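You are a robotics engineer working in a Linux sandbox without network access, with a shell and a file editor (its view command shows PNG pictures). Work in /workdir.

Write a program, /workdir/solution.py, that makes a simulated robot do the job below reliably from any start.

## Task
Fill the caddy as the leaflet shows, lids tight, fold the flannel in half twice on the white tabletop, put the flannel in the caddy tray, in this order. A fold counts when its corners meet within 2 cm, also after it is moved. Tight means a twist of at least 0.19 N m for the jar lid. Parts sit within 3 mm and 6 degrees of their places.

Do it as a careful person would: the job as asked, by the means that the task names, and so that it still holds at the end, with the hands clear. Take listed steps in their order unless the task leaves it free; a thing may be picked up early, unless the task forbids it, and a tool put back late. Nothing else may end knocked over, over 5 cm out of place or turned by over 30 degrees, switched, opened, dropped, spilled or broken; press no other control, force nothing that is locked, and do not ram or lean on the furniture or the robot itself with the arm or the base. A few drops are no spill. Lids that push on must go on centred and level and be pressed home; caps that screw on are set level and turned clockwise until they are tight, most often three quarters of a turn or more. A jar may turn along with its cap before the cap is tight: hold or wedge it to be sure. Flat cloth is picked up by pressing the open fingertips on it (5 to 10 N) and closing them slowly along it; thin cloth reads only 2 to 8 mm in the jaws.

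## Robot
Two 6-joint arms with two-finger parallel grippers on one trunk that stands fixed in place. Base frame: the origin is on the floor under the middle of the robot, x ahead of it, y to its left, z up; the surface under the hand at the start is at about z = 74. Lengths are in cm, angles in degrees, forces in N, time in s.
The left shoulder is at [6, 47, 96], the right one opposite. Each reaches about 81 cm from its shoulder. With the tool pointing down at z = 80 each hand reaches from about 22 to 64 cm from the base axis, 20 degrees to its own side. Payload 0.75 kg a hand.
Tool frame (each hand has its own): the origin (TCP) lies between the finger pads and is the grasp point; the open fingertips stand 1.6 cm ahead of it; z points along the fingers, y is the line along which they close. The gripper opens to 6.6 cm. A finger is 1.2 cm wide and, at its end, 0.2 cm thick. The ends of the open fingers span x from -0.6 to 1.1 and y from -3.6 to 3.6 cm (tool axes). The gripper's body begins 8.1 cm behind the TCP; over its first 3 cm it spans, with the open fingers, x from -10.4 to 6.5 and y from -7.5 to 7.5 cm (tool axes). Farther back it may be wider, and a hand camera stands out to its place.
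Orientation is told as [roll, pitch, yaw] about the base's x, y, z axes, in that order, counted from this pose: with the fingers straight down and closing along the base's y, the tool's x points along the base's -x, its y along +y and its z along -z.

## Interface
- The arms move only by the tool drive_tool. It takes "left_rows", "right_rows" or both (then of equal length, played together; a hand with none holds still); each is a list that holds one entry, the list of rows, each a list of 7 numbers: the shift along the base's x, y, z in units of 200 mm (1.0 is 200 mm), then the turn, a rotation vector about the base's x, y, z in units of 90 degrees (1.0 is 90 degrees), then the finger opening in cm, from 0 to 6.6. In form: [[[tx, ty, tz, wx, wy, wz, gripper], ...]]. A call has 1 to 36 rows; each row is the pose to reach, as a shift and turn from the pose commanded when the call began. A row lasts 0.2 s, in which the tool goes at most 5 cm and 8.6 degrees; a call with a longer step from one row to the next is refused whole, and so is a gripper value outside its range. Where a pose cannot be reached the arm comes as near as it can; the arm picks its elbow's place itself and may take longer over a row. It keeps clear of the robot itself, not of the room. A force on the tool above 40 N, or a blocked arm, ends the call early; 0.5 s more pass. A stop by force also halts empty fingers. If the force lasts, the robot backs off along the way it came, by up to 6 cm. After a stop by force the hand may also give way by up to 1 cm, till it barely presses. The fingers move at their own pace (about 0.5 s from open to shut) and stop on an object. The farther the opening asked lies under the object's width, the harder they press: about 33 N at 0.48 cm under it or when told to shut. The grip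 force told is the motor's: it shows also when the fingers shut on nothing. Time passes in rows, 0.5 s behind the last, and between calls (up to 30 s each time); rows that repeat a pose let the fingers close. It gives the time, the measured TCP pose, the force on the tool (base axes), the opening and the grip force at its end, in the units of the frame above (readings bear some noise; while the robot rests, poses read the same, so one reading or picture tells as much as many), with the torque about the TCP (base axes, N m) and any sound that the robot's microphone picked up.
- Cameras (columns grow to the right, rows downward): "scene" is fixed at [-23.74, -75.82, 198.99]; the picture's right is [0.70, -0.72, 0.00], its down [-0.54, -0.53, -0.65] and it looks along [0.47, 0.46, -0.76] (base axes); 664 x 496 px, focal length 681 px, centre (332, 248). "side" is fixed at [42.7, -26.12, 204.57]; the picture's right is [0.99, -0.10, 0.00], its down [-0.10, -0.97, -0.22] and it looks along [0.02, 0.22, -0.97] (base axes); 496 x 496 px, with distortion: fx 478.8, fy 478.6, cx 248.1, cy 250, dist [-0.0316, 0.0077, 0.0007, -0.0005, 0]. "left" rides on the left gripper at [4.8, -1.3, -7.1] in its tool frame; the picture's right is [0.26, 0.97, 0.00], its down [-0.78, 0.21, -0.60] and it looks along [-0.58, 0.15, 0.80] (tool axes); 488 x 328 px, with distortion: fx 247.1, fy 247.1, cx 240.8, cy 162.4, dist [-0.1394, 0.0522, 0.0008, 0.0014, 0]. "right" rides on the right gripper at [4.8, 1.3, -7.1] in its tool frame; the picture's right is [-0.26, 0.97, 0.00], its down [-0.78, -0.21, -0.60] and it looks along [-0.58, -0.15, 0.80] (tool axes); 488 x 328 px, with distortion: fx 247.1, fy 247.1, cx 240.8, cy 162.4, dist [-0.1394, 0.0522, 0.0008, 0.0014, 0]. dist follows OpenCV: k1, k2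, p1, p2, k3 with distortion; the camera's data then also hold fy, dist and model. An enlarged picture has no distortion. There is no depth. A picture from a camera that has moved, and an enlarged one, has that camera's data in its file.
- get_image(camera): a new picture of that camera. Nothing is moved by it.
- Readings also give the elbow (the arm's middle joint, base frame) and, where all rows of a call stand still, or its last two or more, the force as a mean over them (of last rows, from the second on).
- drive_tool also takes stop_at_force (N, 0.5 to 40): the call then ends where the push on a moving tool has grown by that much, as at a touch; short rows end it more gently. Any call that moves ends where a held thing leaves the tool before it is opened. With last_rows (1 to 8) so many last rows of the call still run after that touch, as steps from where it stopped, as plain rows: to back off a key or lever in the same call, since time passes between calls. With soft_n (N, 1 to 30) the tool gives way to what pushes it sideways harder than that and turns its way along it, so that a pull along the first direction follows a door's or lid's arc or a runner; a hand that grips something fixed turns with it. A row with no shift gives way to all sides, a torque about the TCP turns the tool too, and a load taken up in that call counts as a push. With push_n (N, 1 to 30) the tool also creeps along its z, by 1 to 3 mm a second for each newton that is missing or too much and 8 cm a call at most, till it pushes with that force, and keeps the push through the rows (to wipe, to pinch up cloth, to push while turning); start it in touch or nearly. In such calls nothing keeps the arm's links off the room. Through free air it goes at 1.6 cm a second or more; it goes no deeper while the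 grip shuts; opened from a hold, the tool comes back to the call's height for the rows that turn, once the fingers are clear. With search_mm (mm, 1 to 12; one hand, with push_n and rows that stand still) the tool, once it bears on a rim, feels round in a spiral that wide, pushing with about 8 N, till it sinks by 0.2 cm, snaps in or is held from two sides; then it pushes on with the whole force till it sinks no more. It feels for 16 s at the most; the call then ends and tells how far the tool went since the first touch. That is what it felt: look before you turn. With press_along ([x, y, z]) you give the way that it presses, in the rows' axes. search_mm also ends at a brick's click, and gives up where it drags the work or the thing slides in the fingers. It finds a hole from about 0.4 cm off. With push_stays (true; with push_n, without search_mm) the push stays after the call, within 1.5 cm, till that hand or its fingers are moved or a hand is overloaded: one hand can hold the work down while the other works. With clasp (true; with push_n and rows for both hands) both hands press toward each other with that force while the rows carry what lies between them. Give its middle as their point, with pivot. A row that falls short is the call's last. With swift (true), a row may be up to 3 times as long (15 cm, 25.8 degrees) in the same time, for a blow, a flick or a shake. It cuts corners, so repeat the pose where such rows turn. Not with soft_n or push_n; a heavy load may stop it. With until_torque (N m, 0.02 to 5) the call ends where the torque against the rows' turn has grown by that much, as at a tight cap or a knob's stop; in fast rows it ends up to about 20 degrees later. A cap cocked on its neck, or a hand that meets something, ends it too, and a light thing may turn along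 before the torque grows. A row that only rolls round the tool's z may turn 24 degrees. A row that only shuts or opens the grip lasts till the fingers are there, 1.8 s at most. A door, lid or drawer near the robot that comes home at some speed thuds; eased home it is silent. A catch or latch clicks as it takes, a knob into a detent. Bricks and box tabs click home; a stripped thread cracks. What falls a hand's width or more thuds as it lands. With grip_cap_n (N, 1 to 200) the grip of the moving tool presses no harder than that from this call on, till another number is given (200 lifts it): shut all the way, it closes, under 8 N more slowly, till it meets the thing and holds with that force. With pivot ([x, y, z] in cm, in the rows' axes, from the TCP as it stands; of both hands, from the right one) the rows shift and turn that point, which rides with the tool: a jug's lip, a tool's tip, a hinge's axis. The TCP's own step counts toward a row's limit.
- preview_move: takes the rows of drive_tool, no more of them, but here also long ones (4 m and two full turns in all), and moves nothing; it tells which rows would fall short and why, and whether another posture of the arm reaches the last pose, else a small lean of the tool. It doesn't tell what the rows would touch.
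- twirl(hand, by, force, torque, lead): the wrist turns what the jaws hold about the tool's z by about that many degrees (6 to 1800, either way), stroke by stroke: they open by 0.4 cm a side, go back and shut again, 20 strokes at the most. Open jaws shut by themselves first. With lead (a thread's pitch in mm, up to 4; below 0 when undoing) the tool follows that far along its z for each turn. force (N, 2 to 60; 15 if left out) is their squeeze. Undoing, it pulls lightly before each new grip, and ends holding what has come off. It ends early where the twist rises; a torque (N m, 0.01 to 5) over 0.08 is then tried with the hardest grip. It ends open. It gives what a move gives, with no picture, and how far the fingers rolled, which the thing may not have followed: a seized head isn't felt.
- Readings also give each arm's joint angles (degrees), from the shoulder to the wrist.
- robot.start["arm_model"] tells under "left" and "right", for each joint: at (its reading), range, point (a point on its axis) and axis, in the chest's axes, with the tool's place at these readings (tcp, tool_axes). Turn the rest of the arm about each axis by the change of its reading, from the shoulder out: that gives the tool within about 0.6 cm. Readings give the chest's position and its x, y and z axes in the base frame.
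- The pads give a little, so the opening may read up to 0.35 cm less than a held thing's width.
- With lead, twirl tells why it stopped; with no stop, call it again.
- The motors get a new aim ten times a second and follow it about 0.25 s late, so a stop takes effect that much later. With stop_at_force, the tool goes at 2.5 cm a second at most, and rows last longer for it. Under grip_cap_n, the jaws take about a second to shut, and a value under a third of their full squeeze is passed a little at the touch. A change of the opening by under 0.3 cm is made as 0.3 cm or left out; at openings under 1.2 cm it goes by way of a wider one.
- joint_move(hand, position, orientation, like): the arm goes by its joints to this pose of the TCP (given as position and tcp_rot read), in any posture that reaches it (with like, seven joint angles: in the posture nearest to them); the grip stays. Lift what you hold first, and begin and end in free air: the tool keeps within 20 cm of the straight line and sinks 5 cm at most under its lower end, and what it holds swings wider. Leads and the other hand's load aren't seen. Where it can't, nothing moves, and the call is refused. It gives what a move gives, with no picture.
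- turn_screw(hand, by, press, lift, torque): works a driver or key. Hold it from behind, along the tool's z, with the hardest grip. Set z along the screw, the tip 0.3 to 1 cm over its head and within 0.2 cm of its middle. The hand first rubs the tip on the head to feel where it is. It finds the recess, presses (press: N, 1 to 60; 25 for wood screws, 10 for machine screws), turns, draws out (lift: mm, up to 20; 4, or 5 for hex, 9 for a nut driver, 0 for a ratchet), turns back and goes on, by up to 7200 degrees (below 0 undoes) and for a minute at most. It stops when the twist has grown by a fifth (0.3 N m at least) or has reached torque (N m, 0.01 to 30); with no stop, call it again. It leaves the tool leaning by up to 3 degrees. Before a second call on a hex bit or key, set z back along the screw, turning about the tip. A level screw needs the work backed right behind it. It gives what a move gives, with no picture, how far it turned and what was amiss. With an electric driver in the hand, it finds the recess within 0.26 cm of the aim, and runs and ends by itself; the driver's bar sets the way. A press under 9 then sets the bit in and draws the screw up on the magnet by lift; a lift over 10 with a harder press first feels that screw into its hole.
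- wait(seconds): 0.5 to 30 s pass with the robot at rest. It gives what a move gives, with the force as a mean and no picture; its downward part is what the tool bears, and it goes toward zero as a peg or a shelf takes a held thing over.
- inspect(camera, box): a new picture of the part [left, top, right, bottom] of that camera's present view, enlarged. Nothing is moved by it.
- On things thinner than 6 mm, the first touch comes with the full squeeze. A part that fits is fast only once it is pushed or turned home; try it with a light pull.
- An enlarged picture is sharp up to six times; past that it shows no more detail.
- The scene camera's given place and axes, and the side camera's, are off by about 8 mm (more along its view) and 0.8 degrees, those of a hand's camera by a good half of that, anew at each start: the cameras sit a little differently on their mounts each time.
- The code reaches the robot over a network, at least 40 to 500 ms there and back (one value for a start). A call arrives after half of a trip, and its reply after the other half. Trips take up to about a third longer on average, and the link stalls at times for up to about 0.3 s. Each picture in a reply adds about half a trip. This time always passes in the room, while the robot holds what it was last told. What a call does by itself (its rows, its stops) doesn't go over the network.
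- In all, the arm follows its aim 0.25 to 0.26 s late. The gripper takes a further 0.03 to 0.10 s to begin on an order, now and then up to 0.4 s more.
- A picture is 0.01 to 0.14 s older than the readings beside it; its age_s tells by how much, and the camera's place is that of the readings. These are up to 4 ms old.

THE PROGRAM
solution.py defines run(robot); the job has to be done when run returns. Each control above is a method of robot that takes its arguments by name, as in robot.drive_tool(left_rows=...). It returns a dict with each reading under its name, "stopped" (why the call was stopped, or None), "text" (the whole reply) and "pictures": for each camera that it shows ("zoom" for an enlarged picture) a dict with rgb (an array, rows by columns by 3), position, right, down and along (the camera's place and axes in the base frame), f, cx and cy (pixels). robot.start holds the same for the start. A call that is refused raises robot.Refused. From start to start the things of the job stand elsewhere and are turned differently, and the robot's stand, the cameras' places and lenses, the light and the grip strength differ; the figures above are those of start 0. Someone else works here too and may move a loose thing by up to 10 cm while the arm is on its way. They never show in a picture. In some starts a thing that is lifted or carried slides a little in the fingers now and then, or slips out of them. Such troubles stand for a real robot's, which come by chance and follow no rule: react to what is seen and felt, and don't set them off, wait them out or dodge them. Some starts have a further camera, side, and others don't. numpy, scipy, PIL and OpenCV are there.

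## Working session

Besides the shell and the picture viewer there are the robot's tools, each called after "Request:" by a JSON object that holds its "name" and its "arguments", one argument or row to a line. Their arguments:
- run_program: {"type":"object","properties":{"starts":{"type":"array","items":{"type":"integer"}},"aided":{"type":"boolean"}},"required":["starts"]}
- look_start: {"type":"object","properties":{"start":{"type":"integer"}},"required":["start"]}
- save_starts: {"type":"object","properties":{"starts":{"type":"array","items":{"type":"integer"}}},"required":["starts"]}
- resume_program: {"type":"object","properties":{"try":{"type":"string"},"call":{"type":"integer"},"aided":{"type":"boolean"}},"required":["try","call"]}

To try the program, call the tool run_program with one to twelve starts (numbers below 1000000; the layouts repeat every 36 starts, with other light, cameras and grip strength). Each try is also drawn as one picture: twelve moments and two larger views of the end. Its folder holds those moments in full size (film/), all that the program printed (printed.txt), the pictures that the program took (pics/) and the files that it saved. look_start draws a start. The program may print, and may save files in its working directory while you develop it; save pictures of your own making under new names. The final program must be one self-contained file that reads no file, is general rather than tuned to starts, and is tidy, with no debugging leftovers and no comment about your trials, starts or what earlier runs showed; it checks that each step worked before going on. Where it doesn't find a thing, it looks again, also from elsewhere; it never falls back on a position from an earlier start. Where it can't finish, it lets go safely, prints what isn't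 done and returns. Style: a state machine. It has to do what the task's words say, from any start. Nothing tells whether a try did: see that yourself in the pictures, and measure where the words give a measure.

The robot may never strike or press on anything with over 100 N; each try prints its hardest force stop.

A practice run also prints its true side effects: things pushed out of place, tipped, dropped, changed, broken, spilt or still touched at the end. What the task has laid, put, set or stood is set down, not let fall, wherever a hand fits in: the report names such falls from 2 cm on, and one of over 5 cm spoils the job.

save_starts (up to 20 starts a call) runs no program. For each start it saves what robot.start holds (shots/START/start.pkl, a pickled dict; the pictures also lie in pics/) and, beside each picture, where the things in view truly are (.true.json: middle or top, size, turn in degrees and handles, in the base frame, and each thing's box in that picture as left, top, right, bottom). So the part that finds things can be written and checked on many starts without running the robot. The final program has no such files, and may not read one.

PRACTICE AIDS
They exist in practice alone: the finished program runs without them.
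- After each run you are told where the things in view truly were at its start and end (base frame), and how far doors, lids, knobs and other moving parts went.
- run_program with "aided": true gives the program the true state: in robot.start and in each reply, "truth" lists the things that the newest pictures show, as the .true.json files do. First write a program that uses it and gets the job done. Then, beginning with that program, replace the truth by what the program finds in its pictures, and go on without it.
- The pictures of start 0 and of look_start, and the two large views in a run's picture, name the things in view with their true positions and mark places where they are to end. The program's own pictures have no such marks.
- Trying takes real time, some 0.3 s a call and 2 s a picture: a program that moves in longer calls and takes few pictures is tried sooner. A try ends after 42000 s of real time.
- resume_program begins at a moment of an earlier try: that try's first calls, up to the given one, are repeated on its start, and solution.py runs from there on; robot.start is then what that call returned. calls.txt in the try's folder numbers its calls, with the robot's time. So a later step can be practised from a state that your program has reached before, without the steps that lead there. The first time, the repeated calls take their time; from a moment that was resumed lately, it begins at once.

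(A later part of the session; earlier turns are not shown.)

View /workdir/view/m.png

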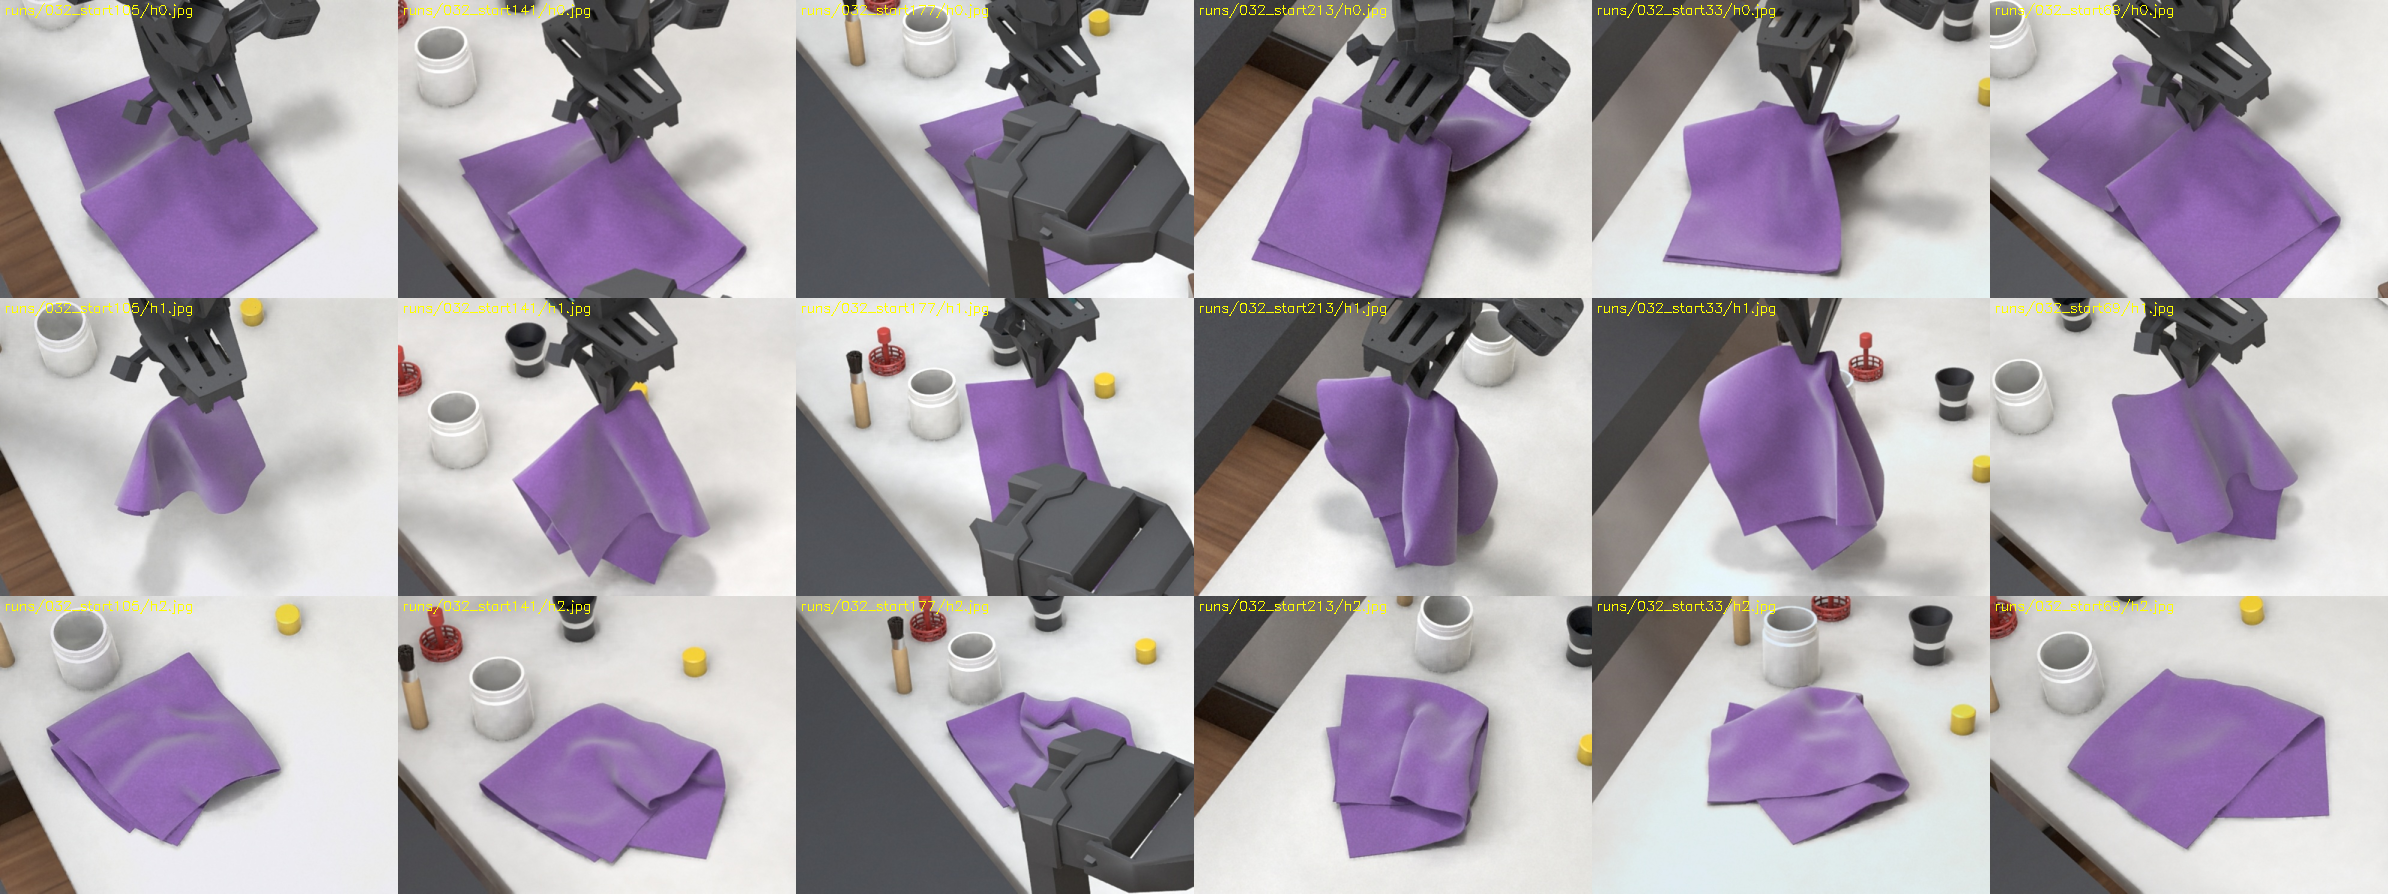

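```bash
cd /workdir; wc -l src/*.py dev/*.py; ls runs | tail -20
```

```text
    15 src/00_head.py
    92 src/10_geometry.py
    48 src/15_kinematics.py
   205 src/20_arm.py
   199 src/30_view.py
   101 src/35_caddy.py
   121 src/40_eyes.py
    27 dev/calib0.py
    76 dev/cl0.py
   206 dev/cl1.py
   137 dev/cl2.py
    98 dev/cl3.py
    33 dev/common.py
    35 dev/dry.py
    22 dev/exp1.py
    38 dev/exp10.py
    26 dev/exp11.py
    14 dev/exp12.py
    14 dev/exp13.py
     7 dev/exp14.py
     7 dev/exp15.py
    13 dev/exp16.py
    17 dev/exp17.py
     5 dev/exp18.py
     5 dev/exp19.py
    21 dev/exp2.py
     6 dev/exp20.py
     4 dev/exp21.py
    14 dev/exp22.py
    18 dev/exp23.py
     4 dev/exp24.py
    28 dev/exp3.py
    22 dev/exp4.py
    17 dev/exp5.py
    23 dev/exp6.py
    36 dev/exp7.py
    25 dev/exp8.py
    23 dev/exp9.py
    19 dev/exp_base.py
    32 dev/harness.py
    43 dev/kin0.py
     5 dev/lib.py
    27 dev/mock.py
    18 dev/mont.py
    93 dev/pnp0.py
    18 dev/rect.py
    13 dev/t1.py
    12 dev/t2.py
    25 dev/t3.py
    34 dev/t4.py
    10 dev/t5.py
     9 dev/t6.py
    17 dev/t7.py
    18 dev/t8.py
  2195 total
031_start177
031_start213
031_start249
031_start285
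031_start33
031_start69
032_start105
032_start141
032_start177
032_start213
032_start33
032_start69
033_start105
033_start141
033_start177
033_start213
033_start249
033_start285
033_start33
033_start69
```

```bash
cd /workdir; cat src/00_head.py src/10_geometry.py src/15_kinematics.py src/20_arm.py
```

```text
"""Fill the care caddy, fold the flannel twice and lay it in the caddy's tray."""

import math
from collections import namedtuple

import cv2
import numpy as np
from scipy.optimize import least_squares
from scipy.spatial.transform import Rotation

TABLE_Z = 74.0


class Trouble(Exception):
    """A step did not work."""
# ---------------------------------------------------------------- geometry

UP = np.array([0.0, 0.0, 1.0])
HAND_DOWN = np.diag([-1.0, 1.0, -1.0])


def frame(rotation=None, origin=(0.0, 0.0, 0.0)):
    pose = np.eye(4)
    pose[:3, 3] = origin
    if rotation is not None:
        pose[:3, :3] = rotation
    return pose


def turn(vector):
    """Rotation matrix of a rotation vector in radians."""
    return cv2.Rodrigues(np.asarray(vector, float))[0]


def turn_of(rotation):
    return Rotation.from_matrix(rotation).as_rotvec()


def rot_x(angle):
    c, s = math.cos(angle), math.sin(angle)
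    return np.array([[1, 0, 0], [0, c, -s], [0, s, c]])


def rot_y(angle):
    c, s = math.cos(angle), math.sin(angle)
    return np.array([[c, 0, s], [0, 1, 0], [-s, 0, c]])


def rot_z(angle):
    c, s = math.cos(angle), math.sin(angle)
    return np.array([[c, -s, 0], [s, c, 0], [0, 0, 1]])


def nudge(step):
    """Pose made of a shift (cm) and a rotation vector (degrees)."""
    return frame(turn(np.radians(step[3:6])), step[:3])


def shifted(pose, by):
    return frame(pose[:3, :3], pose[:3, 3] + by)


def inverse(pose):
    return frame(pose[:3, :3].T, -pose[:3, :3].T @ pose[:3, 3])


def carry(pose, points):
    return np.asarray(points, float) @ pose[:3, :3].T + pose[:3, 3]


def length(vector):
    return np.linalg.norm(vector, axis=-1)


def unit(vector):
    return vector / np.maximum(length(vector), 1e-9)[..., None]


def heading(vector):
    return math.atan2(vector[1], vector[0])


def toward(angle):
    return np.array([math.cos(angle), math.sin(angle), 0.0])


def at_height(point, z):
    return np.array([point[0], point[1], z], float)


def wrap(angle):
    return (angle + math.pi) % (2 * math.pi) - math.pi


def angle_between(a, b):
    return math.degrees(math.acos(np.clip(np.dot(unit(a), unit(b)), -1, 1)))


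def swing(a, b):
    """Rotation vector of the shortest turn from direction a to direction b."""
    return unit(np.cross(a, b)) * math.radians(angle_between(a, b))


def hand_rotation(yaw, lean=0.0, lean_heading=None):
    """Fingers down, turned by yaw, then tipped by lean toward lean_heading."""
    way = toward(yaw if lean_heading is None else lean_heading)
    return turn(np.cross(way, UP) * lean) @ rot_z(yaw) @ HAND_DOWN
class Kinematics:
    """A six-joint arm: waist, shoulder, elbow and a roll-pitch-roll wrist."""

    FLANGE = np.array([[0.0, 0.0, 1.0], [0.0, 1.0, 0.0], [-1.0, 0.0, 0.0]])

    def __init__(self, model, chest):
        points = np.array(model["point"])
        self.shoulder = points[1] + chest
        upper = points[3] - points[1]
        self.upper = length(upper)
        self.bend = math.atan2(length(upper[:2]), upper[2]) - math.radians(model["at"][1])
        self.fore = length(points[5] - points[3])
        self.hand = length(np.array(model["tcp"]) - points[5])
        limits = np.radians(np.delete(model["range"], 2, axis=0))
        self.low, self.high = limits[:, 0], limits[:, 1]

    def chain(self, q):
        """The tool's pose, the joints' axes and a point on each axis."""
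        waist = rot_z(q[0])
        elbow = self.shoulder + waist @ rot_y(q[1] + self.bend)[:, 2] * self.upper
        forearm = waist @ rot_y(q[1] + q[2] - math.pi / 2)
        wrist = elbow + forearm[:, 0] * self.fore
        hand = forearm @ rot_x(q[3]) @ rot_y(q[4])
        pose = frame(hand @ rot_x(q[5]) @ self.FLANGE, wrist + hand[:, 0] * self.hand)
        axes = np.array([UP, waist[:, 1], waist[:, 1], forearm[:, 0], hand[:, 1], hand[:, 0]])
        return pose, axes, np.array([self.shoulder, self.shoulder, elbow, wrist, wrist, wrist])

    def forward(self, q):
        return self.chain(q)[0]

    def backward(self, pose):
        """Elbow-up joint angles; a pose out of reach gives a stretched arm."""
        wrist = pose[:3, 3] - pose[:3, 2] * self.hand - self.shoulder
        span = min(length(wrist), self.upper + self.fore - 1e-6)
        rise = math.atan2(length(wrist[:2]), wrist[2])
        a, b = self.upper, self.fore
        at_shoulder = math.acos(np.clip((a * a + span * span - b * b) / (2 * a * span), -1, 1))
        at_elbow = math.acos(np.clip((span * span - a * a - b * b) / (2 * a * b), -1, 1))
        q = [heading(wrist), rise - at_shoulder - self.bend, at_elbow + self.bend]
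        w = (rot_z(q[0]) @ rot_y(q[1] + q[2] - math.pi / 2)).T @ pose[:3, :3] @ self.FLANGE.T
        return np.array(q + [math.atan2(w[1, 0], -w[2, 0]), math.acos(np.clip(w[0, 0], -1, 1)),
                             math.atan2(w[0, 1], w[0, 2])])

    def torques(self, q, force, point=None):
        """Joint torques (N m) from a force (N) at a point of the hand."""
        pose, axes, pivots = self.chain(q)
        point = pose[:3, 3] if point is None else point
        return (axes * np.cross((point - pivots) / 100, force)).sum(1)
class Arm:
    """One arm: where it truly is, and which commands take it to a pose.

    The joints read off by constant angles (zero) and the camera sits a little
    off its given place (mount); both are found by calibration. Each joint also
    rests beside its command, by its sag under gravity and by its friction.
    """

    OPEN = 6.6
    SAG = np.radians([0.0, 0.14, 0.11, 0.42, 0.40, 0.0])
    FRICTION = np.radians([0.14, 0.19, 0.10, 0.15, 0.18, 0.16])
    LOAD_FRICTION = np.radians([0.0, 0.08, 0.08, 0.0, 0.0, 0.0])

    def __init__(self, side, start):
        self.side = side
        self.kin = Kinematics(start["arm_model"][side], np.array(start["chest position"]))
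        self.read(start)
        self.zero = np.zeros(6)
        self.given_mount = inverse(self.kin.forward(self.q)) @ given_pose(start["pictures"][side])
        self.mount = self.given_mount
        self.lag = self.slack(self.q)[0]
        self.grip = self.OPEN

    def read(self, reply):
        side = self.side
        turned = Rotation.from_euler("xyz", reply[side + "_tcp_rot"], degrees=True).as_matrix()
        self.q = self.kin.backward(frame(turned @ HAND_DOWN, reply[side + "_position"]))
        self.width = reply[side + "_grip_width"]
        self.force = np.array(reply.get(side + "_mean force") or reply[side + "_contact_force"])

    @property
    def pose(self):
        return self.pose_at(self.q)

    @property
    def place(self):
        return self.pose[:3, 3]

    def pose_at(self, q):
        return self.kin.forward(q + self.zero)

    def joints_for(self, pose):
        return self.kin.backward(pose) - self.zero

    def reaches(self, pose, elbow=32.0):
        """Whether the pose is in reach, clear of joint limits and of a stretched elbow."""
        q = self.joints_for(pose)
        margin = np.radians([5, 3, 3, 95, 4, 6])
        return bool(np.all(q > self.kin.low + margin) and np.all(q < self.kin.high - margin)
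                    and math.radians(elbow) < q[2] < math.radians(152) and q[4] > 0.25)

    def bearing(self, point):
        return heading(point - self.kin.shoulder)

    def slack(self, q):
        """Middle and half width of the band in which a command moves no joint."""
        pose, axes, pivots = self.kin.chain(q)
        weights = ((7.8, (pivots[1] + pivots[2]) / 2, 2), (7.8, (pivots[2] + pivots[3]) / 2, 3),
                   (8.8, pivots[4] + 9.0 * pose[:3, 2] - 1.5 * pose[:3, 0], 6))
        load = np.zeros(6)
        for weight, point, joints in weights:
            load[:joints] += (axes * np.cross((point - pivots) / 100, -weight * UP)).sum(1)[:joints]
        return -self.SAG * load, self.FRICTION + self.LOAD_FRICTION * np.abs(load)

    def line(self, goal, pace, start=None, least=2):
        """Joint angles, one set a row, along a straight line with a soft start and end."""
        q0 = self.q if start is None else start
        q1, begin = self.joints_for(goal), self.pose_at(q0)
        shift = goal[:3, 3] - begin[:3, 3]
        tip = swing(begin[:3, 2], goal[:3, 2])
        turning = math.degrees(length(tip) + abs(q1[5] - q0[5]) / 2)
        count = max(least, math.ceil(1.3 * max(length(shift) / pace, turning / min(7.0, 3 * pace))))
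        steps = np.minimum(np.minimum(np.arange(1, count + 1), np.arange(count, 0, -1)),
                           max(1.0, count / 4))
        path = []
        for part in np.cumsum(steps) / steps.sum():
            pose = frame(turn(tip * part) @ begin[:3, :3], begin[:3, 3] + shift * part)
            path.append(np.append(self.joints_for(pose)[:5], q0[5] + (q1[5] - q0[5]) * part))
        return path

    def route(self, goals, pace):
        path = []
        for goal in goals:
            path += self.line(goal, pace, path[-1] if path else None)
        return path

    def commands(self, path):
        """Joint commands that make the joints follow the path despite sag and friction."""
        middle, half = self.slack(self.q)
        side = np.clip((self.lag - middle) / half, -1, 1)
        result, before = [], self.q
        for q in path:
            side = np.clip(side + (q - before) / math.radians(0.04), -1, 1)
            middle, half = self.slack(q)
            result.append(q + middle + half * side)
            before = q
        return result

    def relax(self, gain):
        """In free air the lag lies within the slack: draw the estimate toward it."""
        middle, half = self.slack(self.q)
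        self.lag += gain * (np.clip(self.lag, middle - half, middle + half) - self.lag)


class Rig:
    """Both arms, and the calls that move them."""

    def __init__(self, robot):
        self.robot = robot
        self.left = Arm("left", robot.start)
        self.right = Arm("right", robot.start)
        self.arms = (self.left, self.right)

    def other(self, arm):
        return self.right if arm is self.left else self.left

    def call(self, name, **arguments):
        aims = [arm.q + arm.lag for arm in self.arms]
        reply = getattr(self.robot, name)(**arguments)
        for arm, aim in zip(self.arms, aims):
            arm.read(reply)
            arm.lag = aim - arm.q
        return reply

    def play(self, commands, grips=None, **options):
        """Send joint commands ({arm: one a row}); returns why the arms stopped early, or None."""
        arms = list(commands)
        count = max(len(commands[arm]) for arm in arms)
        tracks = {}
        for arm in arms:
            grip = np.atleast_1d((grips or {}).get(arm, arm.grip))
            tracks[arm] = np.array([np.append(commands[arm][min(k, len(commands[arm]) - 1)],
                                              grip[min(k, len(grip) - 1)]) for k in range(count)])
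        tracks = self.subdivide(tracks)
        while len(tracks[arms[0]]):
            rows = {arm: self.rows(arm, tracks[arm][:36]) for arm in arms}
            count = min(len(some) for some in rows.values())
            reply = self.call("drive_tool", **{arm.side + "_rows": [rows[arm][:count]] for arm in arms},
                              **options)
            for arm in arms:
                arm.grip = float(tracks[arm][count - 1, 6])
                arm.lag = tracks[arm][count - 1, :6] - arm.q
                tracks[arm] = tracks[arm][count:]
            if reply["stopped"]:
                for arm in arms:
                    arm.lag = np.zeros(6)
                return reply["stopped"]
            if "out of reach" in reply["text"]:
                for arm in arms:
                    arm.lag = arm.slack(arm.q)[0]
                return "a hand is out of reach"
        return None

    @staticmethod
    def subdivide(tracks):
        """Put in rows wherever a step would be longer than the robot takes."""
        last = {arm: np.append(arm.q + arm.lag, tracks[arm][0, 6]) for arm in tracks}
        result = {arm: [] for arm in tracks}
        for rows in zip(*tracks.values()):
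            need = 1
            for arm, row in zip(tracks, rows):
                step = inverse(arm.kin.forward(last[arm])) @ arm.kin.forward(row)
                need = max(need, math.ceil(length(step[:3, 3]) / 4.6),
                           math.ceil(math.degrees(length(turn_of(step[:3, :3]))) / 8.0))
            for arm, row in zip(tracks, rows):
                result[arm] += list(np.linspace(last[arm], row, need + 1)[1:])
                last[arm] = row
        return {arm: np.array(rows) for arm, rows in result.items()}

    @staticmethod
    def rows(arm, track):
        """The track's first rows, as far as they stay within a half turn."""
        base, rows = arm.kin.forward(arm.q + arm.lag), []
        for row in track:
            pose = arm.kin.forward(row)
            turned = np.degrees(turn_of(pose[:3, :3] @ base[:3, :3].T))
            if length(turned) > 170:
                break
            rows.append([float(v) for v in (*(pose[:3, 3] - base[:3, 3]) / 20, *turned / 90,
                                            np.clip(row[6], 0, Arm.OPEN))])
        return rows

    def follow(self, paths, grips=None, touching=False, **options):
        """Run joint paths ({arm: path}); a stop is a trouble."""
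        stop = self.play({arm: arm.commands(path) for arm, path in paths.items()}, grips, **options)
        if stop:
            raise Trouble(stop)
        if not touching:
            for arm in paths:
                arm.relax(0.6)

    def move(self, arm, *goals, pace=3.5, grip=None, touching=False):
        self.follow({arm: arm.route(goals, pace)}, None if grip is None else {arm: grip}, touching)

    def settle(self, arm, goal, tip=0.0, within=0.05, tries=6):
        """Correct the hand until the point that far ahead of the TCP is on its goal."""
        for attempt in range(tries + 1):
            miss = carry(goal, tip * UP) - carry(arm.pose, tip * UP)
            if (length(miss[:2]) < within and abs(miss[2]) < 3 * within) or attempt == tries:
                return length(miss[:2])
            self.follow({arm: arm.line(goal, 1.0, least=3)})

    def set_grip(self, arm, width, rows=2, **options):
        widths = np.linspace(arm.grip, width, rows + 1)[1:] if rows > 2 else width
        return self.play({arm: [arm.q + arm.lag] * rows}, {arm: widths}, **options)
```

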